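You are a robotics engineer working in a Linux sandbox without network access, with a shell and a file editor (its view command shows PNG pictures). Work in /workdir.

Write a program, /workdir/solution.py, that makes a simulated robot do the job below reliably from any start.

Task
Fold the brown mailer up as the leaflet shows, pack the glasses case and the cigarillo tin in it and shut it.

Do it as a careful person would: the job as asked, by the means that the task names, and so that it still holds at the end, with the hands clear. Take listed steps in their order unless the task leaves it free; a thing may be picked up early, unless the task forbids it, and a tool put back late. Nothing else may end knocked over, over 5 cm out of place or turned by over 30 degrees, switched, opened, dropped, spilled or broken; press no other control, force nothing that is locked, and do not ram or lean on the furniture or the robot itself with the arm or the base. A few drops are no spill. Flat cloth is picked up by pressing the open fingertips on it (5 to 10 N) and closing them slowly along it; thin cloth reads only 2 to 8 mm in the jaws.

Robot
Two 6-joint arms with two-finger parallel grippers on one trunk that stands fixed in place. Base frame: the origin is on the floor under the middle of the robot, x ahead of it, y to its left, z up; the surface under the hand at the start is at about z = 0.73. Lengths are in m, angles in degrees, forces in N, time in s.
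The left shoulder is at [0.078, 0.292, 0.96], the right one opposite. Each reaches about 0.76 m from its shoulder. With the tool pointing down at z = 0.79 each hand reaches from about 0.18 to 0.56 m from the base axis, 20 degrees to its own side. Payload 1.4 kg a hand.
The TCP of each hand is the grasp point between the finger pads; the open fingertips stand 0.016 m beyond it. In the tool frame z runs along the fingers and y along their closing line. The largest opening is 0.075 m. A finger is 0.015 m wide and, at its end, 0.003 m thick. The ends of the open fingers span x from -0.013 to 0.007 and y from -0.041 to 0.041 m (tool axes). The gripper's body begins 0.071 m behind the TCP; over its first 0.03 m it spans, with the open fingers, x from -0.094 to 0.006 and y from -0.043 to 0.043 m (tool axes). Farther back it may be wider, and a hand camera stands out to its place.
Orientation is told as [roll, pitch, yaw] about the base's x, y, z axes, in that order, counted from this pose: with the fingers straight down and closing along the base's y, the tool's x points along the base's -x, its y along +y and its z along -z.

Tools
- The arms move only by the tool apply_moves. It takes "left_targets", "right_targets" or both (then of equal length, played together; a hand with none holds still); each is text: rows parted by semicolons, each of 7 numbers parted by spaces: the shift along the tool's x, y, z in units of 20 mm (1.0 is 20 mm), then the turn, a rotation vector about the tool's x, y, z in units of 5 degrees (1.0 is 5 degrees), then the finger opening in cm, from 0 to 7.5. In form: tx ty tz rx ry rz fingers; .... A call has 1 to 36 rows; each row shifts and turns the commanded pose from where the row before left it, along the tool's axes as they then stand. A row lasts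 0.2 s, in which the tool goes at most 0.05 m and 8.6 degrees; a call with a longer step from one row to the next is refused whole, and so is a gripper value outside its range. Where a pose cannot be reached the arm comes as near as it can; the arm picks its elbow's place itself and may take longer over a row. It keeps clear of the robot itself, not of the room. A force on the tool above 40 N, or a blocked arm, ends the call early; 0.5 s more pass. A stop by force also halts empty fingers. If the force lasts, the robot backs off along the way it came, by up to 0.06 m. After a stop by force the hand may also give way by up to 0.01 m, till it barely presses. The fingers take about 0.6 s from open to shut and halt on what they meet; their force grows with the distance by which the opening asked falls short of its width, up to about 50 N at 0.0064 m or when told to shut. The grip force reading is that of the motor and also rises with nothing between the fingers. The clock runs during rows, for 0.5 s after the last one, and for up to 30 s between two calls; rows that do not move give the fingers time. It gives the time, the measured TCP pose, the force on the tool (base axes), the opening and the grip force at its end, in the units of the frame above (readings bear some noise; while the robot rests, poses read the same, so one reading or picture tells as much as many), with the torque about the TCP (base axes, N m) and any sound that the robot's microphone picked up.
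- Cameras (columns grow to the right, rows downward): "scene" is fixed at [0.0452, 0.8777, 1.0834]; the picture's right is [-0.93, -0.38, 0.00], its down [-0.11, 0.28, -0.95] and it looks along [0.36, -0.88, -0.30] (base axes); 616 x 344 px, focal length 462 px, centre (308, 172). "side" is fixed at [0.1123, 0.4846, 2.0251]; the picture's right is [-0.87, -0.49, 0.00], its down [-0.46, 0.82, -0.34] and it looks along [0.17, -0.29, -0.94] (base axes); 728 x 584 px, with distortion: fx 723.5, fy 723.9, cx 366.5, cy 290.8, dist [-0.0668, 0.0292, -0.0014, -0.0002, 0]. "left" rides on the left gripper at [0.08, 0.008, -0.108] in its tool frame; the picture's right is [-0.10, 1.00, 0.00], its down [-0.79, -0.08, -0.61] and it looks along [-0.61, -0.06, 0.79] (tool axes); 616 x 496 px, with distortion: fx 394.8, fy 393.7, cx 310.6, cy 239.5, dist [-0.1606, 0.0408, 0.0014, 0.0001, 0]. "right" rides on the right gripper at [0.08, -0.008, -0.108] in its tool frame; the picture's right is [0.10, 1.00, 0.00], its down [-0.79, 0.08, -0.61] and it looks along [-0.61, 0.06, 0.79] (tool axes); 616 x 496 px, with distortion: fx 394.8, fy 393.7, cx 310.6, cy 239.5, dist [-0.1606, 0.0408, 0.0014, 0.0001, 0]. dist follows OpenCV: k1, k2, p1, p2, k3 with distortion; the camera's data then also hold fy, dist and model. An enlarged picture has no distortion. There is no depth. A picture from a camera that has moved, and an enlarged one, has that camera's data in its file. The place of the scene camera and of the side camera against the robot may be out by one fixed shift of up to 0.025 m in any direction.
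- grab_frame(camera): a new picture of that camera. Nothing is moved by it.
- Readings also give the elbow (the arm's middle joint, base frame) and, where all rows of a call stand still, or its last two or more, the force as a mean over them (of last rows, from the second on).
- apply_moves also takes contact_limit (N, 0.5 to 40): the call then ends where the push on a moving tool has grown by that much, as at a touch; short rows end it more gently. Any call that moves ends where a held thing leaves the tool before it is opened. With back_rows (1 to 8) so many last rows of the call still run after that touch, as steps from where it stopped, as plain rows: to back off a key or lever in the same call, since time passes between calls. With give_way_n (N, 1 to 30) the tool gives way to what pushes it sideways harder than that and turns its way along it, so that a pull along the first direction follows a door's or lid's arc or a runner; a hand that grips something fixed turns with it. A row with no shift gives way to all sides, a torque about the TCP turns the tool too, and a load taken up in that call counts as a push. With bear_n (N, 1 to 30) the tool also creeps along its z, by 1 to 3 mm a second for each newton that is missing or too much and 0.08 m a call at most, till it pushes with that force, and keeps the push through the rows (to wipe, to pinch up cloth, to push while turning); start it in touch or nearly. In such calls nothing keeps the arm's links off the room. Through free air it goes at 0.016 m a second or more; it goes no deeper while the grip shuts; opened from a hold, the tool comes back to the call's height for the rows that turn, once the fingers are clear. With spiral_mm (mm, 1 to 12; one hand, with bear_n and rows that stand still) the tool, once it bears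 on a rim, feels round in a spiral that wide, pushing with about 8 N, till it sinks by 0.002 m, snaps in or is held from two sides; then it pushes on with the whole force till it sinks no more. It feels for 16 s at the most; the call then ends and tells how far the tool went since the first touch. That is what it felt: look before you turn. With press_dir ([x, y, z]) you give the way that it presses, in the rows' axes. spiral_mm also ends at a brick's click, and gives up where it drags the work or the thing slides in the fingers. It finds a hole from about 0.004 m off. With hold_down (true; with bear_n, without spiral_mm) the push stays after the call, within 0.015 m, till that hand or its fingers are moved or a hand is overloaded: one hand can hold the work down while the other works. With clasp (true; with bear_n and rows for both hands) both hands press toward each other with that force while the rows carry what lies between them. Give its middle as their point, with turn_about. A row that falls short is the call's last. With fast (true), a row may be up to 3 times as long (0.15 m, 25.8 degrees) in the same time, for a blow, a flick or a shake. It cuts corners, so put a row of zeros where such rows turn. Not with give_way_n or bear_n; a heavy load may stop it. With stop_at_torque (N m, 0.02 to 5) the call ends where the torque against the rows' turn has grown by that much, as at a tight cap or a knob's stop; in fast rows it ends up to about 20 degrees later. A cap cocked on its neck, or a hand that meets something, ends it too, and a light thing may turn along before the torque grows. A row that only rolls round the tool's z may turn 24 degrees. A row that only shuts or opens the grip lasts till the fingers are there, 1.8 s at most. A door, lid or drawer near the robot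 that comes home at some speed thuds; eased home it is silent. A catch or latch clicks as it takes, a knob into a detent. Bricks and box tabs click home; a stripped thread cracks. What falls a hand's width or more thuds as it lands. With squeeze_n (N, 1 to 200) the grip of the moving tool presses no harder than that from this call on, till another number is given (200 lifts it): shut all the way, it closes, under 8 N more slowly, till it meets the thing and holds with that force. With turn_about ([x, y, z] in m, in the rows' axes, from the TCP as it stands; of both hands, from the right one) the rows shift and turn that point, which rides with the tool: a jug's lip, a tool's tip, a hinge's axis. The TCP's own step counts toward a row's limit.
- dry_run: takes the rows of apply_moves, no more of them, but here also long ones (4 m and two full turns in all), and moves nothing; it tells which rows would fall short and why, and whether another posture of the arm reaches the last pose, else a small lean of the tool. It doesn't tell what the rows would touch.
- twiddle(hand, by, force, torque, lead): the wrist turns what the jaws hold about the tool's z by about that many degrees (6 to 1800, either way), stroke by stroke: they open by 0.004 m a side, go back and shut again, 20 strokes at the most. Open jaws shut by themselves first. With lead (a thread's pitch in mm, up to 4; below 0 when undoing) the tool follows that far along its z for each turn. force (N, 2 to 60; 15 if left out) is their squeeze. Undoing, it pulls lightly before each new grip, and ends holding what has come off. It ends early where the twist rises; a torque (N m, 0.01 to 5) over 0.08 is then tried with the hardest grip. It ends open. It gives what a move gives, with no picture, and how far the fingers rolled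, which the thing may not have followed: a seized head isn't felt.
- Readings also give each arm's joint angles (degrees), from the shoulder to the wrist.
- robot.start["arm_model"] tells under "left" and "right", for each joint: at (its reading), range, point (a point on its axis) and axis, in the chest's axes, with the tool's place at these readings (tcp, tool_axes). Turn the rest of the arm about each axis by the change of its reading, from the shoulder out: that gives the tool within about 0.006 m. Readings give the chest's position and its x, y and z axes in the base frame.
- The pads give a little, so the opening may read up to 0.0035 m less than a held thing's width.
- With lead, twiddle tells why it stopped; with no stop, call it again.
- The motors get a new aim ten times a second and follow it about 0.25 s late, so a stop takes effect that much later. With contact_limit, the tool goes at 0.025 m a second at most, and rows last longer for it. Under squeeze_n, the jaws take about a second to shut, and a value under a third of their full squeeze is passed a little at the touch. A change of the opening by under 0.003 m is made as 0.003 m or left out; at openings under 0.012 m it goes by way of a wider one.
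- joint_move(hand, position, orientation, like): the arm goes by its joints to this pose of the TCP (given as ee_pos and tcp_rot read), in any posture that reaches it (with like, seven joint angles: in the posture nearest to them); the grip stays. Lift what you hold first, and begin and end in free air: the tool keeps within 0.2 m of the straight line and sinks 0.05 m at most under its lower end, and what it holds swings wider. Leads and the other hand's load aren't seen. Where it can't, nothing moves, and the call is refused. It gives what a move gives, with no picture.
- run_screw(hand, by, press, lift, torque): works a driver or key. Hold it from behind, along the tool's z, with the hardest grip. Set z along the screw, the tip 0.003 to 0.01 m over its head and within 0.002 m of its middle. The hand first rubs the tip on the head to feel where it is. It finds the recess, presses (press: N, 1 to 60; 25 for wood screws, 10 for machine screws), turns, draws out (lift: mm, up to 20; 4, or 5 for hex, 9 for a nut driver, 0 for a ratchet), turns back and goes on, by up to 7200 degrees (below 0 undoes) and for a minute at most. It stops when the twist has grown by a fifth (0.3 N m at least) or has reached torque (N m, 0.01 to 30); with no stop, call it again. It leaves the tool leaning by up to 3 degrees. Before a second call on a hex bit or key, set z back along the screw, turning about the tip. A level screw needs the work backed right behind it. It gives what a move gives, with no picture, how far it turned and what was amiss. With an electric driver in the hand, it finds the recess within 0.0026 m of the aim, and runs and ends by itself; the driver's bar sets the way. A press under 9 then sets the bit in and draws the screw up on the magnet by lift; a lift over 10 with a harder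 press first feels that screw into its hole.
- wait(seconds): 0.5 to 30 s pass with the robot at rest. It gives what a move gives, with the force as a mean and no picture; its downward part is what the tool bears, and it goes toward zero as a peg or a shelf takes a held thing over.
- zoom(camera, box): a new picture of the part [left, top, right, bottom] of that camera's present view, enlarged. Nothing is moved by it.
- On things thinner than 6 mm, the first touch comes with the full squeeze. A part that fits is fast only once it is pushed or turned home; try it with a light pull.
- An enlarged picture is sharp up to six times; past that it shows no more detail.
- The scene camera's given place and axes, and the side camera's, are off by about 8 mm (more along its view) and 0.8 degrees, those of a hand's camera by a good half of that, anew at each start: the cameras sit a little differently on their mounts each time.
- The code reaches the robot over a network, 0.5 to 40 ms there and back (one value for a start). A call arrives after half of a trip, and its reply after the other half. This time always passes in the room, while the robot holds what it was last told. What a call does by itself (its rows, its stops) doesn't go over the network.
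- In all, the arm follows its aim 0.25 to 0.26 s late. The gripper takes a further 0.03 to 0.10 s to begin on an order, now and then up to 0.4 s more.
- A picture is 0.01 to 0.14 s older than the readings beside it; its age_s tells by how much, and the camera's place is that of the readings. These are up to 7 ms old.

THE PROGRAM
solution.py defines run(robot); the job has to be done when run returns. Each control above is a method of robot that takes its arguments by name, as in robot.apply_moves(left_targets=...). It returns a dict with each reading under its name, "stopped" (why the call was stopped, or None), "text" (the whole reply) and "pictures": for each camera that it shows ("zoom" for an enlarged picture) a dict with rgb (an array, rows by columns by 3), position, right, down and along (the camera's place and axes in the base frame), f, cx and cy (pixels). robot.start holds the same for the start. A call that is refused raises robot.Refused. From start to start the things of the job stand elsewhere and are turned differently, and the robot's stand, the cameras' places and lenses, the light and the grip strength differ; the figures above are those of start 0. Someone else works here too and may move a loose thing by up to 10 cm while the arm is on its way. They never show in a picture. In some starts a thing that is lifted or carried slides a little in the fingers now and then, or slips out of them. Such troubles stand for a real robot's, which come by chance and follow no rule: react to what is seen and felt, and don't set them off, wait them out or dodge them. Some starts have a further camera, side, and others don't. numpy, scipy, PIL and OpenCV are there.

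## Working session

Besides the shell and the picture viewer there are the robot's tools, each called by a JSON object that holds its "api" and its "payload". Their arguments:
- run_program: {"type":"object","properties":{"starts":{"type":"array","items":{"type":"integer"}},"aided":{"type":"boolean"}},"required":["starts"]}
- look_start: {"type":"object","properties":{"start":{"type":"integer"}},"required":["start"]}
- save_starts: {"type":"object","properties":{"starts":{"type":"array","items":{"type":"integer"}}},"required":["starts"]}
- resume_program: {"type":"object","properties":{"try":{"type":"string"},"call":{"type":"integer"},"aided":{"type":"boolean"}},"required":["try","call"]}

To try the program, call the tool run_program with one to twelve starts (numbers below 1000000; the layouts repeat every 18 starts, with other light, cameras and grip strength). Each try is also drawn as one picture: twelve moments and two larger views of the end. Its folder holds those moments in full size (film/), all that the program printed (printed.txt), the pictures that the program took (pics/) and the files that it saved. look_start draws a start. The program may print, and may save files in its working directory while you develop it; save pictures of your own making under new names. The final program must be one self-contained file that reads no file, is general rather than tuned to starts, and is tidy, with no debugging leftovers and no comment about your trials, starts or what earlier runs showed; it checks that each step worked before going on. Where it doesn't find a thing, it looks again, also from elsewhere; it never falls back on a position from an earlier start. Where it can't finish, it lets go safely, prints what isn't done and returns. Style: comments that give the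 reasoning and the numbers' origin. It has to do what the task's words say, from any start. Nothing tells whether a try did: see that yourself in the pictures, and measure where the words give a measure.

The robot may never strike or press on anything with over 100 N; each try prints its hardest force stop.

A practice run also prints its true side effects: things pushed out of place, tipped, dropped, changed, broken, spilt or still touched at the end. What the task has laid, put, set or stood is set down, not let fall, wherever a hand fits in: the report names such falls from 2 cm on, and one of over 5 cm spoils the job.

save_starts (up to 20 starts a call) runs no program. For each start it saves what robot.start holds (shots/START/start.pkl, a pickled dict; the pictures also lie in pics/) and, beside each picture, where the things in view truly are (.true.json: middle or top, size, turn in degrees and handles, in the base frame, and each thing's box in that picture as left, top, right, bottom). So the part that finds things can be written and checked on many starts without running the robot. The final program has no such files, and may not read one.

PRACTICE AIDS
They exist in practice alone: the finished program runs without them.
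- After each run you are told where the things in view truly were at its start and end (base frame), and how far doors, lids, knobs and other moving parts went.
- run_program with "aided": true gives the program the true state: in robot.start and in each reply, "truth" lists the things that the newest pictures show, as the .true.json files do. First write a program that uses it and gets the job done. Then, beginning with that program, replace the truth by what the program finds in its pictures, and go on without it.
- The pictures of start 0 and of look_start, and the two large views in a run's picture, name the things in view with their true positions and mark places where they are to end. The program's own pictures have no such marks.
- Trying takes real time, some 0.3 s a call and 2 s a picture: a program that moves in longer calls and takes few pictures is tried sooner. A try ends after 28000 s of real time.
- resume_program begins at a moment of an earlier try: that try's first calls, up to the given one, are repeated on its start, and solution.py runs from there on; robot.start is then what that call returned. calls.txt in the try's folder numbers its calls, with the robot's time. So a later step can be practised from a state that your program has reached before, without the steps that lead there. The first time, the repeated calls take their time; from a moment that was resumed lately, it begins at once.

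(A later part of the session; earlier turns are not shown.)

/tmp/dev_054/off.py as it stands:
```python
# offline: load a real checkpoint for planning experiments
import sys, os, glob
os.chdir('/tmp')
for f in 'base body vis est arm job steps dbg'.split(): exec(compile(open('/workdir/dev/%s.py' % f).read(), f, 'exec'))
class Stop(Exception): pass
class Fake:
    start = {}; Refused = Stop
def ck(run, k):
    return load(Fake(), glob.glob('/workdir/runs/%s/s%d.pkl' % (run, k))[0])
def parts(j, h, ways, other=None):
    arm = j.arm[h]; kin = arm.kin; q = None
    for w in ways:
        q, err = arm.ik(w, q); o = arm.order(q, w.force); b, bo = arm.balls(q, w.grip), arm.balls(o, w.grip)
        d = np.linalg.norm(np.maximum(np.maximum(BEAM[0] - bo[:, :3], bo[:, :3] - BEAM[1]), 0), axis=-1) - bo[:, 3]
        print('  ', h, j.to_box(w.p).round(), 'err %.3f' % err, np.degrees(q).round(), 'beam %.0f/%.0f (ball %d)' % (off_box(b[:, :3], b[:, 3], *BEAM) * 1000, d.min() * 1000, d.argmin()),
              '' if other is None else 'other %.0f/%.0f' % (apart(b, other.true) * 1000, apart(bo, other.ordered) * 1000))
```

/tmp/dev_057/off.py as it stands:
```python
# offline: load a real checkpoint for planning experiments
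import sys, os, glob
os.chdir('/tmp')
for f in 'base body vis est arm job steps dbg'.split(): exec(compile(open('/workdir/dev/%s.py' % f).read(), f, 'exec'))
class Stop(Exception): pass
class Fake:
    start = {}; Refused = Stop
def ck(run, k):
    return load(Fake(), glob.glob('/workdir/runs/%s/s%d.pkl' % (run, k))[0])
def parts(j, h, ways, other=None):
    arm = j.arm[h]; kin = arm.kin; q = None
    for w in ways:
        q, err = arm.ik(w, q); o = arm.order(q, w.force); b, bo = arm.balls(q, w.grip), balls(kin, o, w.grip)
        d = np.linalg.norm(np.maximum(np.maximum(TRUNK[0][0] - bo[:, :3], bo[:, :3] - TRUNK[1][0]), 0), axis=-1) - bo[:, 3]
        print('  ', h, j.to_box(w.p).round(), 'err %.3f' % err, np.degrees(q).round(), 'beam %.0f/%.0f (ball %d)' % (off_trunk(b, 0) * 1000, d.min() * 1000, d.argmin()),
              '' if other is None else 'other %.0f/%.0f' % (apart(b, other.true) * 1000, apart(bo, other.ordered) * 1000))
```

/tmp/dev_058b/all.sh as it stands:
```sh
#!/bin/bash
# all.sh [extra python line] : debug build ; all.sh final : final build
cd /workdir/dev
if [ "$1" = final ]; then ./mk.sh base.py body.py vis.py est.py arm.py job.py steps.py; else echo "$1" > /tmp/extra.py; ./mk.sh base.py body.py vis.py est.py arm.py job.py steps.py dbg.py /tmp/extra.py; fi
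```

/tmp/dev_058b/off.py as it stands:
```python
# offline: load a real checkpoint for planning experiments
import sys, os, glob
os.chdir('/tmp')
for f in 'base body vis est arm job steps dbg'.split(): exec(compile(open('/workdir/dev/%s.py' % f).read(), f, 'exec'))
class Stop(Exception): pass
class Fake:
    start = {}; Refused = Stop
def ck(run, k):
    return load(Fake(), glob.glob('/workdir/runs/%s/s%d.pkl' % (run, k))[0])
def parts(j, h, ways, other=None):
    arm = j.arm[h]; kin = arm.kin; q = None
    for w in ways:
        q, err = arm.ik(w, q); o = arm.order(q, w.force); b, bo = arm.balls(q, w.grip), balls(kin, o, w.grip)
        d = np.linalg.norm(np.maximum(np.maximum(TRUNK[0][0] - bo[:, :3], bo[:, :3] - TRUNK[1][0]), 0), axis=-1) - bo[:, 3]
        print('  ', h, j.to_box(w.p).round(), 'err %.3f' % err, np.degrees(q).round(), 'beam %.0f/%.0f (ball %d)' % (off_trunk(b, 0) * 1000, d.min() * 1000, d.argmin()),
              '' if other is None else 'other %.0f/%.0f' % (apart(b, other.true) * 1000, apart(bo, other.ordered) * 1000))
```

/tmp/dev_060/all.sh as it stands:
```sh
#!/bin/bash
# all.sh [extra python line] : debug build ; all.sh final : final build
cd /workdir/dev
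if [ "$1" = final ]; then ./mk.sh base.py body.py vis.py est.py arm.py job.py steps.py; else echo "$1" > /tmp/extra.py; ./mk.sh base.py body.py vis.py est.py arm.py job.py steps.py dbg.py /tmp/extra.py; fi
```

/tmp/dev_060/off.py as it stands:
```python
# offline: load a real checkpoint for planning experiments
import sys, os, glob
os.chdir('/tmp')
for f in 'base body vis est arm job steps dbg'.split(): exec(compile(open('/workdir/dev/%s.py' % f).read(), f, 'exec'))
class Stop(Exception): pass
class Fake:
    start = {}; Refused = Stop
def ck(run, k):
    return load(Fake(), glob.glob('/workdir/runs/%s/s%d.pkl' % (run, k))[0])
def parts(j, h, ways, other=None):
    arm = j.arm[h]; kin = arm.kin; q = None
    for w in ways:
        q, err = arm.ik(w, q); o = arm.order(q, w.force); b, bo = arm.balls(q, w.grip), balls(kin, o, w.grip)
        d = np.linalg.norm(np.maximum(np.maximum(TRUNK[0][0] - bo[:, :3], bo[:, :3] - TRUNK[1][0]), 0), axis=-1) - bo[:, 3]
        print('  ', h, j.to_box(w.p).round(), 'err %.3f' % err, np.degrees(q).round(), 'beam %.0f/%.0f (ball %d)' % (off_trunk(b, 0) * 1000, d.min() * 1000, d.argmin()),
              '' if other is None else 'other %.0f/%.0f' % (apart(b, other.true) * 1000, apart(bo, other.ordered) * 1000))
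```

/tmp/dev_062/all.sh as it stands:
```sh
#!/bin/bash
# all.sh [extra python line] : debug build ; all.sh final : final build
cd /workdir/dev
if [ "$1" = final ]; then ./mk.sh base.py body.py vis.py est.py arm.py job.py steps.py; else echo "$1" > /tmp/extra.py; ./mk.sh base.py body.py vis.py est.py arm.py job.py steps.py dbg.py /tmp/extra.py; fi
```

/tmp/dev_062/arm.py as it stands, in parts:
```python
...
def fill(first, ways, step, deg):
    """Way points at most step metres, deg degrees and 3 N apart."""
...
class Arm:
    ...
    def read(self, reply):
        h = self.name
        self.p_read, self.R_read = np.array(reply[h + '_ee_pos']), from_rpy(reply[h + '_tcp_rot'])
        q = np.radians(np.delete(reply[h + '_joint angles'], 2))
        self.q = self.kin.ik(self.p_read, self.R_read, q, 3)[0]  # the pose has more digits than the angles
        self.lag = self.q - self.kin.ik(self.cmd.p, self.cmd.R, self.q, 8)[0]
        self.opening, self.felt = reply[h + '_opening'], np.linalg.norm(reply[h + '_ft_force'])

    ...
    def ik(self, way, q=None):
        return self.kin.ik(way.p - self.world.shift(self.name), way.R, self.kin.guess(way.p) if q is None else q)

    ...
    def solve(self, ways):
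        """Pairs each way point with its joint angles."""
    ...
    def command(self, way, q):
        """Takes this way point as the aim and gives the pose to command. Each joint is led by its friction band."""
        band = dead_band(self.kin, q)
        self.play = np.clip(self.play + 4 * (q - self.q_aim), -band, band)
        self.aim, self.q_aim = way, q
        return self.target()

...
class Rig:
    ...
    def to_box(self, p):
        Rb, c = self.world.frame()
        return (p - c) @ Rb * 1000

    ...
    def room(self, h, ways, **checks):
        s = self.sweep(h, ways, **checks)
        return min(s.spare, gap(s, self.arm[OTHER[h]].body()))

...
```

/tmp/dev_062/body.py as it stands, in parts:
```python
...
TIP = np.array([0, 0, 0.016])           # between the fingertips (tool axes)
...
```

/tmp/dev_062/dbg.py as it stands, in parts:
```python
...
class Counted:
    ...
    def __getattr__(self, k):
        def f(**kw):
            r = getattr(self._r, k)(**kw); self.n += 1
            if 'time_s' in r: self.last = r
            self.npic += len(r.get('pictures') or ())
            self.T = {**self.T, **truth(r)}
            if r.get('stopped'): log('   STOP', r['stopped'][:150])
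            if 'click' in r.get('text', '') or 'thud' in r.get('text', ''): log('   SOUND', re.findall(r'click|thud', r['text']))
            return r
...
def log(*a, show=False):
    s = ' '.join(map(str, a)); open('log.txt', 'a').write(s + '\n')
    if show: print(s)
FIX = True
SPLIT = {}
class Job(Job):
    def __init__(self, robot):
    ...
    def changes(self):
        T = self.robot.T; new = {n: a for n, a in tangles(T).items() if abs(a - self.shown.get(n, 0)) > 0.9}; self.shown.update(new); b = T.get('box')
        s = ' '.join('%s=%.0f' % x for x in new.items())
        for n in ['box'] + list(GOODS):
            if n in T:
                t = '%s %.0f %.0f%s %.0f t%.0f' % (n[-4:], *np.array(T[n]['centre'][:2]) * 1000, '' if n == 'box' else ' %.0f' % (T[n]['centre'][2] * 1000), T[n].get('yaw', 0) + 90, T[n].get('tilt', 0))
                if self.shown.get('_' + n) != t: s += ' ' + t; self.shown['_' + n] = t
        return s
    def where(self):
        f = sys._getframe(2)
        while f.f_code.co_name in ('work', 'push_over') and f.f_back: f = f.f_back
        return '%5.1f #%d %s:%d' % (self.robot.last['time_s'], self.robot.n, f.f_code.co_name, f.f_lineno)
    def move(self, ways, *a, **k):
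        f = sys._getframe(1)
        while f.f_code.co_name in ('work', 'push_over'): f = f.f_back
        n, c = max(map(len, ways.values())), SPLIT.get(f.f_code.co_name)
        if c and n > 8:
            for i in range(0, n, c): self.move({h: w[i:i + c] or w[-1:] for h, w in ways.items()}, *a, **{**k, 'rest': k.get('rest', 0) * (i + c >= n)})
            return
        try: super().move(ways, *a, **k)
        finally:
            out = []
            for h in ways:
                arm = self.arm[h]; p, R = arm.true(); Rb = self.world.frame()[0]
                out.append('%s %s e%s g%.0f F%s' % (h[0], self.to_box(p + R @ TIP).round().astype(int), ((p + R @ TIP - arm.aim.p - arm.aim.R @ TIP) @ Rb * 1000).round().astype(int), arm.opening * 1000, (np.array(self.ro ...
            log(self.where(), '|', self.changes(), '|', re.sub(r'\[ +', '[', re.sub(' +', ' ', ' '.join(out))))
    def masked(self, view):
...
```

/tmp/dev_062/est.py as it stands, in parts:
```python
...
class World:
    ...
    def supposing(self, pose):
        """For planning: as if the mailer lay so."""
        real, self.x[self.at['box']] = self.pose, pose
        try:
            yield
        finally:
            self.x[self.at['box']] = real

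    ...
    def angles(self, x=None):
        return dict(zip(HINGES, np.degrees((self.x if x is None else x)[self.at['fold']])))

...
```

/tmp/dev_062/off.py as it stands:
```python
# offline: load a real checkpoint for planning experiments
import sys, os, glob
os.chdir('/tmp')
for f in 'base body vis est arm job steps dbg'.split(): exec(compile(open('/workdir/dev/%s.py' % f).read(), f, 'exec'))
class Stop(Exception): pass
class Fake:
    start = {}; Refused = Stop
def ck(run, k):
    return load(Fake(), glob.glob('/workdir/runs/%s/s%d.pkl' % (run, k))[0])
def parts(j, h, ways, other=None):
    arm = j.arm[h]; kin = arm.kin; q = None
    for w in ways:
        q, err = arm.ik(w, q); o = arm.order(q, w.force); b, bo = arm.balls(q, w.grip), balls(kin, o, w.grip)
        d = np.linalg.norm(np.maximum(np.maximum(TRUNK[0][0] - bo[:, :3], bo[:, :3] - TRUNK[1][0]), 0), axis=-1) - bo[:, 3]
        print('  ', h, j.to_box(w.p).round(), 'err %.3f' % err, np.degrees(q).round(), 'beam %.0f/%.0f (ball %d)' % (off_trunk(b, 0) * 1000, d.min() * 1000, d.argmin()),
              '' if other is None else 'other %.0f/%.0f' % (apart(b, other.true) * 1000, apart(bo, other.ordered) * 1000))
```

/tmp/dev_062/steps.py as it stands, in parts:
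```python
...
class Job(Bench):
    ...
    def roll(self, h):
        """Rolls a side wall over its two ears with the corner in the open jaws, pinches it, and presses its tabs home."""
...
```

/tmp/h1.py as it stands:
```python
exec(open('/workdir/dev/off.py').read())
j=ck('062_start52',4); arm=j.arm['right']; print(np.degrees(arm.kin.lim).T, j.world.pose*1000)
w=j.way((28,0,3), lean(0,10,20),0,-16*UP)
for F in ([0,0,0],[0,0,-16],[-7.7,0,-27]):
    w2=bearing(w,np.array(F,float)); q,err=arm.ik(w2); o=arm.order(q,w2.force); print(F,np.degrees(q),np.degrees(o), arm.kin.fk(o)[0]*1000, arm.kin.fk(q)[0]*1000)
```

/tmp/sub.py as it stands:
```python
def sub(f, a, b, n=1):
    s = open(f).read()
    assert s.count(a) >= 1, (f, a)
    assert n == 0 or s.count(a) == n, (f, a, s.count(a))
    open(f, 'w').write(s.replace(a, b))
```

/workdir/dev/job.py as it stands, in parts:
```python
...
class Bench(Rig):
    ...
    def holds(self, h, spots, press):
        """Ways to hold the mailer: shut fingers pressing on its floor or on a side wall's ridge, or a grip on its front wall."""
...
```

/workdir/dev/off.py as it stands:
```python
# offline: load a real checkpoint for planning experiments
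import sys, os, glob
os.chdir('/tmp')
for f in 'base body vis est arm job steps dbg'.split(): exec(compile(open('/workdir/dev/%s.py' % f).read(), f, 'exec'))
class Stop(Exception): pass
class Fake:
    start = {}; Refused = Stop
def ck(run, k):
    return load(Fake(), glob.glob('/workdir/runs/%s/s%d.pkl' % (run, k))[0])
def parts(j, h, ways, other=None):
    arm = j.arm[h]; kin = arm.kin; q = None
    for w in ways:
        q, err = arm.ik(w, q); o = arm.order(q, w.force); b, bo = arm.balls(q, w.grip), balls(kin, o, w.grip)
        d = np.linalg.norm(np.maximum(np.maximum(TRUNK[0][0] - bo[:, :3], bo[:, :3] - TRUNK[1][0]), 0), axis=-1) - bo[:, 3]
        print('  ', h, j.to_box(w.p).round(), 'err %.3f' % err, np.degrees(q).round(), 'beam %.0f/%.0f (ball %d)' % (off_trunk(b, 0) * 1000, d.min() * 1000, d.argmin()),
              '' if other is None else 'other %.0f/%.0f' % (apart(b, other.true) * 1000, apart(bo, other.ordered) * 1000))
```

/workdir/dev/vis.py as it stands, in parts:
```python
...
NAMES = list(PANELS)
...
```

View /workdir/pics/a.png

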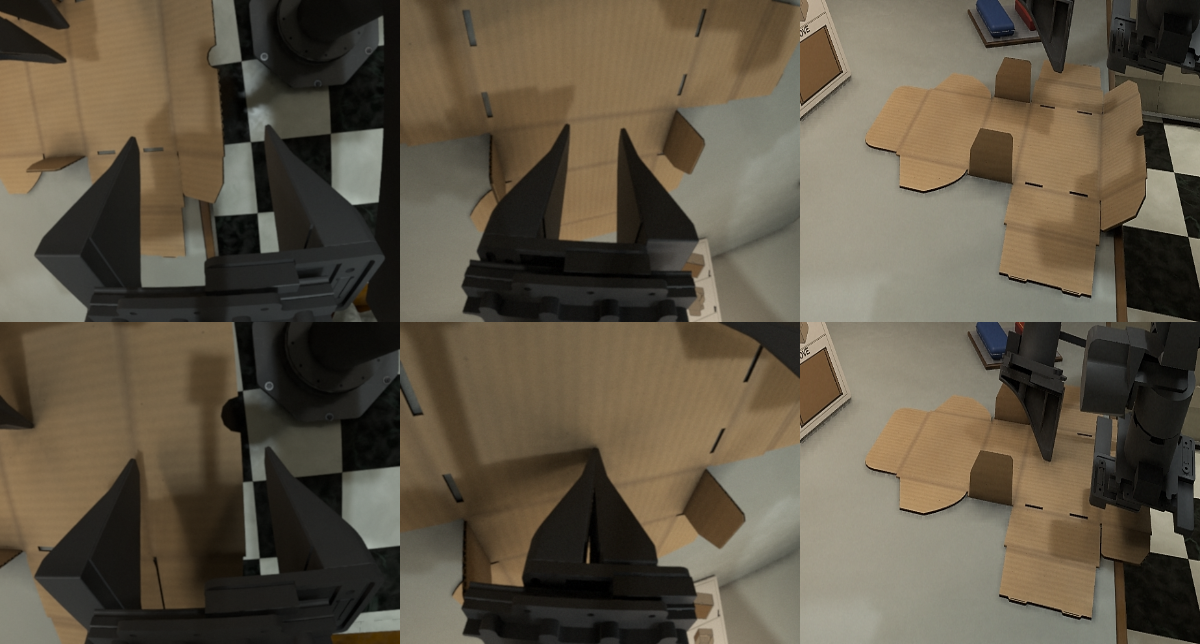

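```bash
cd /workdir/dev; python3 - <<'E'
exec(open('/tmp/sub.py').read())
sub('dbg.py',"            if r.get('stopped'): log(","            if RAW and 'time_s' in r: log('   RAW', k, r['text'][:700].replace('\\n', ' / ') if RAW > 1 else '', r.get('right_ee_pos'), r.get('right_joint angles'))\n            if r.get('stopped'): log(")
sub('dbg.py',"FIX = True\n","FIX = True\nRAW = 0\n")
sub('dbg.py',"            log(self.where(), '|', self.changes()","            if RAW: log('   CMD', self.arm['right'].cmd.p * 1000, np.degrees(self.arm['right'].q), np.degrees(self.arm['right'].lag))\n            log(self.where(), '|', self.changes()")
E
./all.sh "FIX=False; RAW=2; RESUME='/workdir/runs/062_start52/s4.pkl'; LAST=5"; grep -n "^-- 4" ../runs/062_start52/log.txt
```

```text
69:-- 4 raise the front wall #94
```

{"api": "resume_program", "payload": {"try": "062_start52", "call": 94, "aided": true}}

```text
start 52: the program ran to its end; ended at 206 s after 35 calls; force stops 0; side effects: none; picture: runs/063_start52/film.png
truly, at the start (base frame, m): brown mailer middle [0.479, 0.155, 0.731], turned -79.0 degrees; glasses case middle [0.584, -0.177, 0.748], turned 116.0 degrees; brown mailer inside top [0.483, 0.156, 0.733], turned -79.0 degrees; cigarillo tin middle [0.505, -0.216, 0.747], turned 116.0 degrees; brown mailer left inner wall middle [0.439, 0.358, 0.731], turned to 0.0 degrees (shut 90.0, open 0.0); brown mailer left wall top middle [0.446, 0.322, 0.731], turned to 0.0 degrees (shut 90.0, open 0.0); brown mailer left front ear middle [0.366, 0.256, 0.731], turned to -0.0 degrees (shut 90.0, open 0.0); brown mailer left outer wall middle [0.453, 0.285, 0.731], turned to -0.0 degrees (shut 90.0, open 0.0); brown mailer left back ear middle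 [0.546, 0.292, 0.731], turned to 0.0 degrees (shut 90.0, open 0.0); brown mailer left lid wing middle [0.639, 0.301, 0.731], turned to 0.0 degrees (shut 90.0, open 0.0)
truly, at the end (base frame, m): brown mailer middle [0.417, 0.171, 0.732], turned -91.0 degrees; glasses case middle [0.584, -0.177, 0.748], turned 116.0 degrees; brown mailer inside top [0.421, 0.171, 0.733], turned -91.0 degrees; cigarillo tin middle [0.505, -0.216, 0.747], turned 116.0 degrees; brown mailer left front ear middle [0.351, 0.293, 0.764], turned to -16.3 degrees (shut 90.0, open 0.0); brown mailer left inner wall middle [0.421, 0.378, 0.732], turned to 0.0 degrees (shut 90.0, open 0.0); brown mailer left wall top middle [0.42, 0.341, 0.732], turned to 0.0 degrees (shut 90.0, open 0.0); brown mailer left outer wall middle [0.42, 0.304, 0.732], turned to 0.0 degrees (shut 90.0, open 0.0); brown mailer front wall middle [0.356, 0.172, 0.765], turned to 86.5 degrees (shut 90.0, open 0.0); brown mailer left back ear middle [0.51, 0.265, 0.758], turned to 88.6 degrees (shut 90.0, open 0.0); brown mailer right inner wall middle [0.412, -0.035, 0.732], turned to 0.0 degrees (shut 90.0, open 0.0); grey parts board middle [0.545, -0.197, 0.734], turned 116.0 degrees; brown mailer right wall top middle [0.413, 0.001, 0.732], turned to 0.0 degrees (shut 90.0, open 0.0); brown mailer right front ear middle [0.345, 0.053, 0.764], turned to -18.2 degrees (shut 90.0, open 0.0); brown mailer right outer wall middle [0.414, 0.039, 0.732], turned to 0.0 degrees (shut 90.0, open 0.0); brown mailer back wall middle [0.51, 0.169, 0.732], turned to -0.0 degrees (shut 90.0, open 0.0)
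truly, parts that move: brown mailer left inner wall turns from 90 (shut) to 0 (open) degrees: 0 at the start, 0 to 0 on the way, 0 at the end; brown mailer left wall top turns from 90 (shut) to 0 (open) degrees: 0 at the start, 0 to 0 on the way, 0 at the end; brown mailer left front ear turns from 90 (shut) to 0 (open) degrees: -0 at the start, -34.6 to -0 on the way, -16.3 at the end; brown mailer left outer wall turns from 90 (shut) to 0 (open) degrees: -0 at the start, -0 to -0 on the way, 0 at the end; brown mailer left back ear turns from 90 (shut) to 0 (open) degrees: 0 at the start, 0 to 156.9 on the way, 88.6 at the end; brown mailer left lid wing turns from 90 (shut) to 0 (open) degrees: 0 at the start, 0 to 0 on the way, 0 at the end; brown mailer right front ear turns from 90 (shut) to 0 (open) degrees: -0 at the start, -38.4 to -0 on the way, -18.2 at the end; brown mailer right inner wall turns from 90 (shut) to 0 (open) degrees: 0 at the start, 0 to 0 on the way, 0 at the end
END 206 s
```

```bash
cd /workdir; grep -v LOOK runs/063_start52/log.txt | sed 's/RAW.* \(\[[^[]*\] \[[^[]*\]\)$/RAW \1/' | cut -c1-170 | sed -n 8,50p; grep RAW runs/063_start52/log.txt | sed -n 8p | cut -c1-800
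```

```text
141.7 #96 travel:1046 |  | l [-124 242 223] e[-1 -1 -1] g75 F[2 -1 1]
   RAW [0.4416, 0.1664, 0.7834] [44.7, 79.6, 0.0, 24.3, 52.7, 80.1, 52.6]
   CMD [434.4 167.5 773.6] [44.7 79.5 24.6 52.5 80.  52.6] [-0.4 -5.4  9.2 -5.5  0.4 -0.4]
145.7 #97 travel:1046 |  | r [30 -1 30] e[-1 -1 -3] g0 F[-3 -3 1]
   RAW [0.4362, 0.1708, 0.7543] [45.4, 85.2, 0.0, 19.4, 52.9, 80.2, 52.5]
   CMD [396.7 115.4 654.7] [45.4 85.4 18.8 53.3 80.2 52.5] [-0.2 -9.8  0.5 -6.2 -4.4  1.3]
148.8 #101 hold:1282 |  | r [28 0 2] e[-4 0 -2] g0 F[0 -2 20]
   option (26, 24, 7, 5)
   RAW [0.4362, 0.1707, 0.7543] [45.4, 85.2, 0.0, 19.4, 53.0, 80.2, 52.5]
   CMD [396.7 115.4 654.7] [45.4 85.3 19.1 53.1 80.2 52.5] [ -0.2 -10.    0.7  -6.4  -4.4   1.3]
155.0 #102 travel:1046 |  | l [-100 23 34] e[-3 1 -2] g75 F[0 1 2]
   RAW [0.4362, 0.1707, 0.7543] [45.4, 85.2, 0.0, 19.4, 53.0, 80.2, 52.5]
   CMD [396.7 115.4 654.7] [45.4 85.3 19.1 53.1 80.2 52.5] [ -0.2 -10.    0.7  -6.4  -4.4   1.3]
155.9 #103 raise_edge:1421 |  | l [-103 21 13] e[-7 -1 -2] g75 F[0 1 1]
   RAW [0.4362, 0.1707, 0.7543] [45.4, 85.2, 0.0, 19.4, 53.0, 80.2, 52.5]
   CMD [396.7 115.4 654.7] [45.4 85.3 19.1 53.1 80.2 52.5] [ -0.2 -10.    0.7  -6.4  -4.4   1.3]
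157.4 #107 raise_edge:1424 |  | l [-102 21 12] e[-6 0 -3] g75 F[-1 1 2]
   RAW [0.4362, 0.1707, 0.7543] [45.4, 85.2, 0.0, 19.4, 53.0, 80.1, 52.5]
   RAW [0.4362, 0.1707, 0.7543] [45.4, 85.2, 0.0, 19.4, 53.0, 80.1, 52.5]
   CMD [396.7 115.4 654.7] [45.4 85.3 19.1 53.1 80.2 52.5] [ -0.2 -10.    0.7  -6.4  -4.4   1.3]
159.4 #109 raise_edge:1426 |  | l [-96 22 4] e[0 1 -3] g75 F[-1 0 1]
   RAW [0.4363, 0.1707, 0.7542] [45.4, 85.2, 0.0, 19.4, 53.0, 80.2, 52.5]
   CMD [396.7 115.4 654.7] [45.4 85.2 19.3 53.  80.2 52.6] [ -0.2 -10.1   1.   -6.5  -4.3   1.4]
160.6 #110 raise_edge:1429 |  | l [-92 23 2] e[-2 2 -2] g75 F[-6 0 2]
   RAW [0.4333, 0.1712, 0.7509] [45.5, 89.7, 0.0, 10.9, 57.4, 79.6, 52.4]
   CMD [336.9  93.8 639.7] [45.5 88.5 13.3 56.2 79.6 52.4] [ -2.1 -13.7   3.5 -17.4  -0.8   1.6]
166.6 #111 raise_edge:1430 | front=84 | l [-32 28 60] e[34 7 4] g75 F[-3 0 0] r [28 2 -1] e[-3 2 -5] g0 F[6 -1 22]
   RAW [0.4364, 0.1706, 0.7541] [45.3, 87.4, 0.0, 15.0, 55.3, 79.9, 52.4]
   CMD [391.1 109.8 655.7] [45.3 87.9 13.8 56.  79.9 52.5] [-0.3 -6.9 -5.3 -5.1 -4.4  1.4]
168.9 #112 raise_edge:1431 | front=40 | l [-103 22 46] e[-4 0 -1] g75 F[1 0 -1] r [29 2 1] e[-3 1 -3] g0 F[1 -1 18]
   RAW [0.4364, 0.1706, 0.7542] [45.3, 87.4, 0.0, 14.9, 55.3, 79.9, 52.5]
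   CMD [391.1 109.8 655.7] [45.3 87.3 15.  55.3 79.8 52.5] [-0.3 -7.5 -4.1 -5.8 -4.5  1.4]
172.0 #116 crease_flat:1483 |  | l [-95 22 56] e[1 1 -1] g50 F[0 0 -1]
   RAW [0.4365, 0.1707, 0.7542] [45.3, 87.4, 0.0, 14.9, 55.3, 79.9, 52.5]
   CMD [391.1 109.8 655.7] [45.3 87.8 14.1 55.7 79.8 52.5] [-0.3 -7.1 -4.9 -5.4 -4.5  1.4]
173.1 #117 crease_flat:1483 |  | l [-101 21 36] e[-5 0 -1] g50 F[-2 0 1]
   RAW [0.4339, 0.1692, 0.7519] [45.3, 85.8, 0.0, 18.7, 53.8, 79.7, 52.5]
   RAW [0.4339, 0.1692, 0.7519] [45.3, 85.7, 0.0, 18.7, 53.8, 79.7, 52.5]
   CMD [373.  109.5 654.6] [45.3 85.9 18.2 54.1 79.7 52.5] [-1.1 -9.3 -0.8 -9.5 -2.7  1.4]
183.3 #119 crease_flat:1483 | fearL=-35 fearR=-38 front=150 | l [12 24 34] e[-5 3 4] g50 F[-8 4 15] r [27 0 -1] e[-4 0 -5] g0 F[2 -1 18]
   RAW [0.4357, 0.1701, 0.7531] [45.3, 86.6, 0.0, 16.8, 54.5, 79.7, 52.5]
   CMD [391.  109.7 655.7] [45.3 86.6 16.7 54.5 79.8 52.5] [-0.3 -8.1 -2.6 -6.5 -4.6  1.4]
186.2 #120 crease_flat:1485 | fearL=-16 fearR=-18 front=87 | l [-33 21 102] e[3 -1 -1] g50 F[-1 -1 -1] r [28 2 0] e[-4 1 -4] g0 F[1 -1 20]
   RAW apply_moves time_s: 158.3 / left_ee_pos: [0.3219, 0.2042, 0.7585] / left_tcp_rot: [-5.6, 25.0, 86.9] / left_ft_force: [-0.3, 0.4, -2.0] / left_torque: [0.04, -0.04, 0.0] / left_opening: 0.0751 / left_grasp_force: 0.0 / left_joint angles: [-3.3, 27.9, 0.0, 141.3, 7.6, 64.6, 85.5] / left_elbow: [0.2029, 0.308, 1.193] / right_ee_pos: [0.4362, 0.1707, 0.7543] / right_tcp_rot: [23.7, -6.2, -6.4] / right_ft_force: [-0.1, -2.2, 19.3] / right_torque: [0.0, 0.08, 0.0] / right_opening: 0.0 / right_grasp_force: 36.0 / right_joint angles: [45.4, 85.2, 0.0, 19.4, 53.0, 80.1, 52.5] / right_elbow: [0.2591, -0.0989, 0.9819] / left joints allow a turn about the tool's z of: [220.0, -30.0] / chest position: [-0.0001, -0.0002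, 0.9598] / chest axes: [[1.0, 0.0 [0.4362, 0.1707, 0.7543] [45.4, 85.2, 0.0,
```

```bash
cd /workdir; cat /tmp/f1.py; cat >> /tmp/h1.py <<'E'
for x,y in ((.355,.18),(.38,.17),(.385,.18),(.4,.17),(.42,.17),(.38,.24),(.355,.27)):
    with j.world.supposing(np.array([x,y,-0.02])):
        print(x,y,[int(np.degrees(arm.ik(w)[0][2])) if arm.ik(w)[1]<1e-3 else -1 for w in j.holds('right',[(28,0)],16)])
E
python3 /tmp/h1.py | tail -7
```

```text
exec(open('/workdir/dev/feas.py').read())
exec(open('/workdir/dev/tab.py').read())
exec(open('/workdir/dev/off.py').read())
import time
def walk(run):
    j = ck(run, 1); W = j.world
    W2, views = calib(run); j.table = W2.free_table(views)
    cv2.imwrite('/tmp/tab_%s.png' % run, np.clip(crop(j.table) * 8000, 0, 255).astype(np.uint8))
    W.expect(1, bearL=88)
    t = time.process_time(); j.place = j.places()[0]; out = '%s %.1fs %s' % (run, time.process_time() - t, (j.place * [1000, 1000, 57.3]).round())
    W.x[W.at["box"]] = j.place + [.005, .004, 0]
    for name, act, f in STATES:
        W.expect(1, **f); log = []
        def drag(): W.x[W.at['box']] = j.place; log.append(' DRAG %s' % (j.place * [1000, 1000, 57.3]).round())
        def choose(*a): c = Bench.choose(j, *a); j.c = c; return c
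        def hold(h, w): raise Stop
        j.drag, j.choose, j.hold = drag, choose, hold; t = time.process_time()
        try: act(j)
        except Stop: pass
        except Halt as e: log.append(' HALT')
        out += ' |%s %s %.0f%s%s' % (''.join(log), name, j.c.room * 1000, ' (%d,%d,%d)' % (j.c.option[0], j.c.option[1] + 16, j.c.option[2]) if 'fear' in name and j.c.option else '', ' %.0fs' % (time.process_time() - t) if log else '')
    return out
from multiprocessing import Pool
runs = sys.argv[1:] or ['057_start%d' % k for k in (0, 1, 3, 5, 8, 9, 11, 17)] + ['054_start%d' % k for k in (0, 2, 9, 11, 13)]
with Pool(8) as p:
    for l in p.map(walk, runs): print(l)
0.355 0.18 [58, 95, 80, 45, 84, 90, 77, 102, 82, 96, 84, 77, 53, 47]
0.38 0.17 [53, 92, 77, 39, 82, 86, 76, 100, 78, 93, 83, 74, 49, 43]
0.385 0.18 [45, 88, 72, 24, 77, 82, 71, 96, 74, 89, 79, 69, 40, 31]
0.4 0.17 [42, 87, 71, 20, 76, 80, 71, 95, 72, 89, 79, 68, 39, 31]
0.42 0.17 [24, 82, 64, -1, 71, 73, 66, 91, 65, 83, 75, 62, 20, -1]
0.38 0.24 [-1, 70, 46, -1, 54, 65, 39, 79, 52, 72, 52, 39, -1, -1]
0.355 0.27 [-1, 64, 35, -1, 45, 62, -1, 74, 47, 66, 37, 16, -1, -1]
```

```bash
cd /workdir; awk '/^-- 9 /,/^END/' runs/062_start60/log.txt | cut -c1-250 | grep -v "lift_off" | sed -n '/roll:1673/,$p' | head -64
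```

```text
411.2 #258 roll:1673 0.3s LOOK m0.89 box [ 0.7  1.3 -0.7] bearL-5 
419.0 #259 roll:1676 | fearR=90 outerR=90 topR=99 bearR=90 innerR=61 box 370 181 1 t0 | r [19 -81 31] e[-10 7 -2] g24 F[-4 0 9]
420.9 #260 press_home:1627 | outerR=89 topR=89 innerR=76 box 372 180 2 t0 | r [23 -83 31] e[-9 12 -1] g20 F[-1 1 0]
422.9 #261 press_home:1627 | topR=87 innerR=79 | r [23 -83 31] e[-9 11 1] g19 F[-2 -2 2]
424.8 #262 press_home:1627 | topR=84 innerR=82 | r [23 -84 32] e[-9 11 5] g18 F[-2 -2 3]
427.3 #263 press_home:1627 | topR=71 innerR=109 box 372 179 3 t1 | r [24 -90 33] e[-8 5 0] g9 F[1 3 -4]
428.7 #264 press_home:1631 | bearL=88 box 372 179 3 t0 | r [24 -90 32] e[-8 5 10] g8 F[-4 -1 8]
429.8 #265 press_home:1631 |  | r [24 -90 32] e[-8 5 12] g8 F[-5 -2 11]
430.8 #266 press_home:1631 | innerR=108 | r [24 -90 32] e[-7 5 14] g8 F[-5 -3 13]
431.9 #267 press_home:1631 | outerR=90 topR=72 | r [25 -89 33] e[-7 5 15] g8 F[-7 -3 18]
433.0 #268 press_home:1631 |  | r [26 -89 33] e[-6 6 15] g8 F[-7 -2 22]
434.2 #269 press_home:1631 |  | r [26 -90 32] e[-6 5 14] g9 F[-8 -1 27]
436.3 #270 press_home:1634 |  box 373 179 3 t1 | r [26 -90 31] e[-5 5 8] g9 F[-3 0 3]
437.5 #271 press_home:1635 | topR=78 innerR=101 box 373 179 3 t0 | r [30 -92 30] e[-2 3 7] g16 F[1 1 -1]
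439.4 #272 press_home:1627 | topR=79 | r [29 -91 29] e[-3 4 0] g9 F[-1 2 0]
440.6 #273 press_home:1631 |  | r [28 -91 30] e[-3 4 8] g9 F[-3 -1 7]
441.5 #274 press_home:1631 |  box 373 178 3 t0 | r [29 -91 30] e[-3 4 10] g10 F[-4 -1 8]
   SOUND ['click', 'click']
443.0 #275 press_home:1631 | topR=80 innerR=100 | r [30 -90 29] e[-2 4 11] g10 F[-4 -3 9]
444.1 #276 press_home:1631 |  | r [32 -90 25] e[0 5 7] g10 F[-3 0 13]
445.3 #277 press_home:1631 | topR=82 innerR=98 | r [32 -90 25] e[0 5 7] g10 F[-3 0 17]
446.4 #278 press_home:1631 | topR=90 innerR=90 | r [32 -90 25] e[0 5 7] g10 F[-3 -1 23]
448.6 #279 press_home:1634 |  box 372 179 3 t0 | r [30 -90 22] e[-2 5 -1] g10 F[1 3 -1]
449.5 #280 press_home:1635 | topR=89 | r [30 -92 21] e[-2 2 -2] g16 F[1 2 -1]
450.9 #281 let_go:1233 |  | r [29 -94 21] e[-3 1 -2] g39 F[1 2 -1]
   best 0.08
452.8 #282 let_go:1240 |  | r [-29 -93 98] e[-3 2 -2] g39 F[1 -1 -2]
452.8 #285 roll:1685 0.3s LOOK m0.93 box [ 0.8  1.7 -0.4] bearL-4 
455.2 #286 let_go:1233 | bearL=86 | l [35 94 33] e[-1 4 -4] g40 F[0 0 -1]
   best 0.05333333333333333
456.8 #287 let_go:1240 |  | l [5 92 102] e[7 0 2] g40 F[1 0 -2]
456.8 #290 first_side:1701 1.1s LOOK m0.92 box [ 1.2  1.2 -0.2]  
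-- 10 roll the left side #290
   hold right [ -7. -28.   5.] [  4. -25.  27.]
462.1 #291 travel:1041 |  | l [-60 244 222] e[1 1 -2] g75 F[-2 -1 -1]
466.2 #292 travel:1041 |  | r [-11 -28 34] e[-4 0 -1] g0 F[-4 -3 0]
466.2 #295 hold:1270 0.4s LOOK m0.93 box [ 1.1  1.3 -0.2]  
468.9 #296 hold:1278 |  | r [-11 -28 7] e[-4 0 2] g0 F[-1 0 16]
   option (20, 46)
475.2 #297 travel:1041 | outerL=8 topL=48 box 373 179 3 t0 | l [17 187 53] e[-5 -3 -2] g10 F[-4 1 2]
475.2 #300 roll:1673 0.7s LOOK m0.78 box [0.  1.  0.6] outerL+15 topL-6 
483.4 #301 roll:1676 | back=89 outerL=11 bearL=81 topL=117 innerL=4 box 385 162 -7 t0 | l [51 107 49] e[22 19 16] g24 F[3 3 4]
485.4 #302 press_home:1627 | outerL=-0 topL=109 innerL=-0 box 385 161 -7 t0 | l [55 126 50] e[23 31 18] g8 F[-1 6 3]
486.7 #303 press_home:1631 |  | l [55 126 49] e[24 31 27] g8 F[-15 4 25]
487.7 #304 press_home:1634 |  | l [55 126 50] e[24 31 27] g8 F[-11 5 15]
488.6 #305 press_home:1635 | outerL=1 topL=113 innerL=6 | l [54 116 44] e[22 21 21] g17 F[-1 4 3]
490.6 #306 press_home:1627 | outerL=-0 topL=109 innerL=-2 | l [56 127 50] e[25 32 20] g8 F[-1 7 2]
491.7 #307 press_home:1631 |  | l [57 127 49] e[25 32 27] g7 F[-10 5 21]
492.7 #308 press_home:1631 |  | l [57 127 49] e[25 32 29] g7 F[-12 5 24]
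493.7 #309 press_home:1631 |  | l [57 127 49] e[25 32 30] g7 F[-17 4 30]
494.8 #310 press_home:1634 |  | l [57 127 50] e[25 32 27] g7 F[-6 7 9]
496.0 #311 press_home:1635 | outerL=1 topL=113 innerL=6 | l [54 116 44] e[22 21 21] g17 F[1 4 2]
497.9 #312 press_home:1627 | outerL=-0 topL=109 innerL=-2 | l [57 127 49] e[25 32 22] g8 F[0 6 2]
499.1 #313 press_home:1631 |  | l [57 126 49] e[26 32 27] g7 F[-9 6 19]
500.0 #314 press_home:1631 |  | l [57 126 49] e[26 32 28] g7 F[-11 7 22]
501.0 #315 press_home:1631 |  | l [58 127 48] e[26 32 30] g7 F[-15 4 28]
502.1 #316 press_home:1634 |  | l [58 127 49] e[26 32 26] g7 F[-4 8 6]
503.3 #317 press_home:1635 | outerL=2 topL=112 innerL=5 | l [54 117 44] e[23 22 21] g17 F[0 5 1]
505.2 #318 press_home:1627 | outerL=-0 topL=104 innerL=-2 box 388 154 -4 t0 | l [51 128 47] e[19 33 14] g5 F[0 7 1]
506.6 #319 press_home:1631 | topL=106 innerL=2 | l [53 123 43] e[21 28 20] g10 F[-8 3 14]
508.0 #320 press_home:1631 |  | l [54 123 41] e[22 28 21] g10 F[-7 3 12]
509.6 #321 press_home:1631 | topL=107 | l [55 123 39] e[23 28 21] g11 F[-4 4 9]
510.7 #322 press_home:1631 |  | l [55 123 38] e[23 28 20] g12 F[-3 3 12]
511.9 #323 press_home:1631 |  | l [54 122 36] e[23 28 18] g12 F[-2 5 15]
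```

```bash
cd /workdir; cat > /tmp/h2.py <<'E'
exec(open('/workdir/dev/off.py').read())
for run in sys.argv[1:]:
    j=ck(run,10); print(run,{k:round(v) for k,v in j.world.angles().items() if k[-1]=='L'}, (j.world.pose*[1000,1000,57.3]))
    def move(ways,*a,**k):
        for h,p in ways.items():
            if h=='left': print('  ',[tuple(int(x) for x in j.to_box(w.p+w.R@TIP)) for w in p], [round(1000*j.room(h,[w],off=NAMES)) for w in p])
            arm=j.arm[h]; arm.command(*arm.solve(fill(arm.aim,p,0.03,8))[-1])
    def look(*a,**k):
        if sys._getframe(1).f_code.co_name=='roll': raise Stop
    j.move,j.look=move,look
    try: j.roll('left')
    except Stop: pass
E
python3 /tmp/h2.py 062_start60 062_start55 062_start56 062_start58 062_start62 062_start63 2>&1 | grep -v hold; cd /workdir; grep -A1 "option (" runs/06[12]*/log.txt | grep -h "travel.*| l \[[0-9]* 1[6-9][0-9] [0-9][0-9]\]" | cut -c1-140
```

```text
062_start60 {'fearL': 86, 'bearL': 87, 'outerL': 23, 'topL': 39, 'innerL': 5, 'wingL': 0} [373.2 180.2   2.8]
   [(-2, 91, 99), (-2, 91, 99), (-2, 91, 99), (-61, 243, 223)] [16, 16, 16, 26]
   [(-61, 243, 223), (-61, 243, 223), (-61, 243, 223), (-40, 232, 199), (-14, 227, 190), (10, 233, 196), (25, 249, 215), (25, 249, 215), (22, 189, 55)] [26, 26, 26, 43, 60, 62, 50, 50, -8]
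062_start55 {'fearL': 86, 'bearL': 86, 'outerL': 24, 'topL': 36, 'innerL': 7, 'wingL': -1} [377.5 168.3   3.7]
   [(-16, 95, 99), (-9, 195, 140), (-9, 195, 140), (29, 289, 96), (29, 289, 96), (22, 189, 56)] [6, 7, 7, 32, 32, -8]
062_start56 {'fearL': 86, 'bearL': 88, 'outerL': 23, 'topL': 34, 'innerL': 14, 'wingL': -1} [381.1 173.1   2.6]
   [(-19, 93, 99), (-14, 193, 140), (-14, 193, 140), (-20, 220, 87), (-20, 220, 87), (18, 188, 55)] [9, 12, 12, 3, 3, -8]
062_start58 {'fearL': 85, 'bearL': 84, 'outerL': 22, 'topL': 46, 'innerL': 7, 'wingL': -1} [381.3 171.4   3.3]
   [(-17, 94, 99), (-11, 194, 140), (-11, 194, 140), (23, 286, 95), (23, 286, 95), (18, 187, 55)] [10, 12, 12, 41, 41, -6]
062_start62 {'fearL': 85, 'bearL': 87, 'outerL': 21, 'topL': 40, 'innerL': 9, 'wingL': -1} [379.6 168.4   3.9]
   [(-16, 96, 99), (-9, 196, 140), (-9, 196, 140), (-20, 220, 86), (-20, 220, 86), (18, 187, 54)] [13, 15, 15, 4, 4, -8]
062_start63 {'fearL': 86, 'bearL': 88, 'outerL': 23, 'topL': 42, 'innerL': 9, 'wingL': -1} [384.1 170.5   4.4]
   [(-16, 92, 99), (-9, 192, 140), (-9, 192, 140), (25, 287, 95), (25, 287, 95), (18, 187, 55)] [9, 11, 11, 34, 34, -6]
runs/061_start39/log.txt-509.1 #330 travel:1041 |  | l [11 184 55] e[-7 -6 -1] g11 F[-1 1 1]
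runs/061_start41/log.txt-508.1 #334 travel:1041 |  | l [15 184 49] e[-3 -3 -1] g0 F[0 0 1]
runs/061_start42/log.txt-507.1 #340 travel:1041 |  | l [14 184 54] e[-4 -5 -3] g14 F[1 2 0]
runs/061_start43/log.txt-506.1 #323 travel:1041 |  | l [14 186 51] e[-4 -1 -4] g8 F[1 0 1]
runs/061_start44/log.txt-476.6 #300 travel:1041 |  | l [13 185 52] e[-5 -4 -3] g8 F[0 1 -1]
runs/061_start45/log.txt-563.7 #366 travel:1041 |  | l [14 186 55] e[-4 -3 -1] g11 F[0 1 2]
runs/061_start46/log.txt-512.2 #337 travel:1041 |  | l [15 185 53] e[-3 -3 -2] g11 F[-1 0 1]
runs/061_start47/log.txt-581.9 #388 travel:1041 |  | l [15 186 54] e[-3 -2 -2] g11 F[1 2 -1]
runs/061_start49/log.txt-494.9 #313 travel:1041 |  | l [12 182 50] e[-6 -5 -4] g6 F[1 2 -1]
runs/061_start51/log.txt-502.5 #331 travel:1041 |  | l [12 184 51] e[-6 -4 -4] g8 F[0 2 -1]
runs/061_start53/log.txt-488.4 #321 travel:1041 |  | l [15 184 54] e[-3 -3 0] g6 F[-1 1 2]
runs/062_start41/log.txt-472.3 #307 travel:1041 |  | l [13 184 51] e[-5 -3 -1] g2 F[0 1 2]
runs/062_start54/log.txt-451.4 #289 travel:1041 |  | l [12 186 49] e[-6 -2 -4] g4 F[1 1 -1]
runs/062_start55/log.txt-499.6 #318 travel:1041 |  | l [21 187 52] e[-2 -2 -4] g12 F[-1 1 1]
runs/062_start56/log.txt-483.9 #310 travel:1041 |  | l [16 185 57] e[-2 -4 2] g10 F[0 0 2]
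runs/062_start58/log.txt-443.2 #287 travel:1041 |  | l [14 182 52] e[-4 -5 -4] g10 F[0 1 -2]
runs/062_start60/log.txt-475.2 #297 travel:1041 | outerL=8 topL=48 box 373 179 3 t0 | l [17 187 53] e[-5 -3 -2] g10 F[-4 1 2]
runs/062_start62/log.txt-476.4 #304 travel:1041 |  | l [15 183 50] e[-4 -5 -4] g6 F[0 1 1]
runs/062_start63/log.txt-473.8 #296 travel:1041 |  | l [15 186 52] e[-3 -2 -3] g11 F[0 1 -1]
runs/062_start65/log.txt-625.7 #413 travel:1041 |  | l [15 186 55] e[-3 -2 0] g10 F[0 2 0]
runs/062_start66/log.txt-445.6 #287 travel:1041 |  | l [19 181 51] e[-4 -7 -3] g4 F[0 2 2]
runs/062_start68/log.txt-452.2 #292 travel:1041 |  | l [14 184 52] e[-4 -5 -3] g9 F[1 2 -1]
```

```bash
cd /workdir; awk '/^-- 10 /,/^END/' runs/062_start60/log.txt | cut -c1-220 | grep -v "lift_off\|press_home" | sed -n '9,60p'; grep -h "roll:1676" runs/06[12]*/log.txt | sed 's/.*| \([lr]\) /\1 /' | awk '{print $1,$5,$6,$7}' | sort | tr '\n' ' '
```

```text
475.2 #300 roll:1673 0.7s LOOK m0.78 box [0.  1.  0.6] outerL+15 topL-6 
483.4 #301 roll:1676 | back=89 outerL=11 bearL=81 topL=117 innerL=4 box 385 162 -7 t0 | l [51 107 49] e[22 19 16] g24 F[3 3 4]
520.3 #328 let_go:1233 | outerL=5 topL=97 innerL=4 | l [46 108 38] e[15 13 8] g40 F[1 1 -1]
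   best 0.05333333333333333
522.3 #329 let_go:1240 | outerL=20 topL=79 innerL=2 | l [-3 99 101] e[4 4 1] g40 F[0 1 -2]
522.3 #332 roll:1688 12.0s LOOK m0.01 box [-19.   32.    2.6] fearL+3 outerL+33 bearL+7 topL+32 
522.3 #332 TROUBLE the mailer is not where it was
535.5 #333 let_go:1233 |  | l [-4 99 101] e[3 4 1] g40 F[1 0 -2]
   best 0.013333333333333332
536.5 #334 let_go:1240 | outerL=13 topL=63 innerL=1 | l [-14 98 109] e[3 3 0] g40 F[2 1 -1]
538.4 #335 let_go:1233 |  box 390 149 -1 t0 | r [-3 -36 6] e[4 -8 1] g30 F[0 0 3]
   best 0.04
540.4 #336 let_go:1240 |  box 384 148 -1 t0 | r [-23 -37 97] e[-3 1 -3] g30 F[0 0 -2]
545.0 #337 travel:1041 |  | l [-60 243 224] e[2 0 0] g75 F[-2 -1 -2]
549.1 #338 travel:1041 |  | r [-96 -426 222] e[-4 1 -2] g75 F[1 1 0]
551.9 #339 survey:1153 |  | l [-29 153 293] e[2 1 -2] g0 F[0 0 -1] r [-52 -297 294] e[-1 1 0] g0 F[-2 -2 -2]
553.7 #342 survey:1153 |  | l [-107 157 225] e[-1 2 1] g0 F[0 -1 1] r [-127 -295 222] e[0 0 -2] g0 F[0 0 1]
   hold right [ -6. -50.   5.] [  6. -25.  -2.]
565.2 #346 travel:1041 |  | r [-9 -51 34] e[-3 -1 -1] g0 F[-2 -4 1]
565.2 #349 hold:1270 0.4s LOOK m0.92 box [ 1.1 -0.2 -0.1] fearL+5 outerL+82 bearL+6 topL+120 
567.8 #350 hold:1278 |  | r [-9 -51 8] e[-3 -1 3] g0 F[-2 -2 16]
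   option (15, 40)
571.2 #351 travel:1041 |  | l [30 96 112] e[-2 1 -3] g30 F[0 0 2]
571.2 #354 roll:1673 0.3s LOOK m0.81 box [1.2 0.7 0. ] fearL+5 outerL+82 bearL+6 topL+120 
574.0 #355 roll:1676 |  | l [27 98 27] e[-5 3 -4] g30 F[1 -1 1]
585.3 #361 let_go:1233 | fearL=85 bearL=86 | l [28 97 26] e[-3 3 -3] g40 F[1 0 -2]
   best 0.08
587.3 #362 let_go:1240 |  | l [-25 96 99] e[1 1 -1] g40 F[0 1 -1]
587.3 #365 roll:1688 6.1s LOOK m0.86 box [ 1.1  0.2 -0.3] outerL+81 topL+122 
   option (15, 40)
595.9 #366 travel:1041 |  | l [33 96 115] e[2 2 0] g30 F[-3 0 0]
595.9 #369 roll:1673 0.3s LOOK m0.84 box [ 0.9  0.8 -0.2] front+3 outerL+81 topL+122 
598.9 #370 roll:1676 |  | l [29 98 27] e[-3 3 -4] g30 F[0 0 2]
610.5 #376 let_go:1233 | fearL=85 bearL=86 | l [27 97 25] e[-4 2 -4] g40 F[1 0 -2]
   best 0.08
612.4 #377 let_go:1240 |  | l [-25 96 99] e[2 1 -1] g40 F[1 1 -2]
612.4 #380 roll:1688 5.8s LOOK m0.85 box [ 1.  -0.1  0.5] front+3 outerL+81 topL+122 
   option (15, 40)
621.2 #381 travel:1041 |  | l [34 98 114] e[3 3 -1] g29 F[-3 0 0]
621.2 #384 roll:1673 0.3s LOOK m0.87 box [1.4 0.5 0.7] front+3 outerL+81 topL+121 
624.0 #385 roll:1676 |  | l [27 99 27] e[-5 4 -4] g29 F[0 0 1]
635.6 #391 let_go:1233 | fearL=85 bearL=86 | l [28 97 25] e[-4 2 -4] g40 F[1 0 -1]
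   best 0.08
637.7 #392 let_go:1240 |  | l [-24 96 99] e[3 1 -1] g40 F[1 1 -2]
637.7 #395 roll:1688 6.3s LOOK m0.85 box [ 0.9  0.4 -0. ] front+3 outerL+81 topL+122 
Not done: roll the left side (it does not stay).
645.2 #396 let_go:1233 |  | l [-23 95 100] e[3 1 0] g40 F[0 -1 -1]
   best 0.0
646.2 #397 let_go:1240 |  | l [-23 95 100] e[3 1 0] g40 F[1 0 -1]
648.1 #398 let_go:1233 |  box 381 145 2 t0 | r [-8 -48 7] e[-2 6 2] g30 F[0 2 3]
   best 0.04
650.1 #399 let_go:1240 | outerL=12 box 379 141 3 t0 | r [-24 -57 96] e[-1 -1 -4] g30 F[0 -1 -1]
l e[-11 -1 -8] l e[-13 0 -8] l e[-14 -1 -5] l e[-14 -3 -8] l e[-16 -3 -10] l e[-16 -3 -9] l e[-17 -3 -8] l e[-19 -3 -8] l e[-19 -5 -8] l e[-3 3 -4] l e[-5 3 -4] l e[-5 4 -4] l e[-9 -1 -6] l e[22 19 16] r e[-10 5 -5] r e[-10 6 -4] r e[-10 7 -2] r e[-10 7 -3] r e[-11 0 -4] r e[-11 5 -3] r e[-11 8 -5] r e[-5 6 -5] r e[-6 8 -5] r e[-8 6 -3] r e[-9 7 -5] 
```

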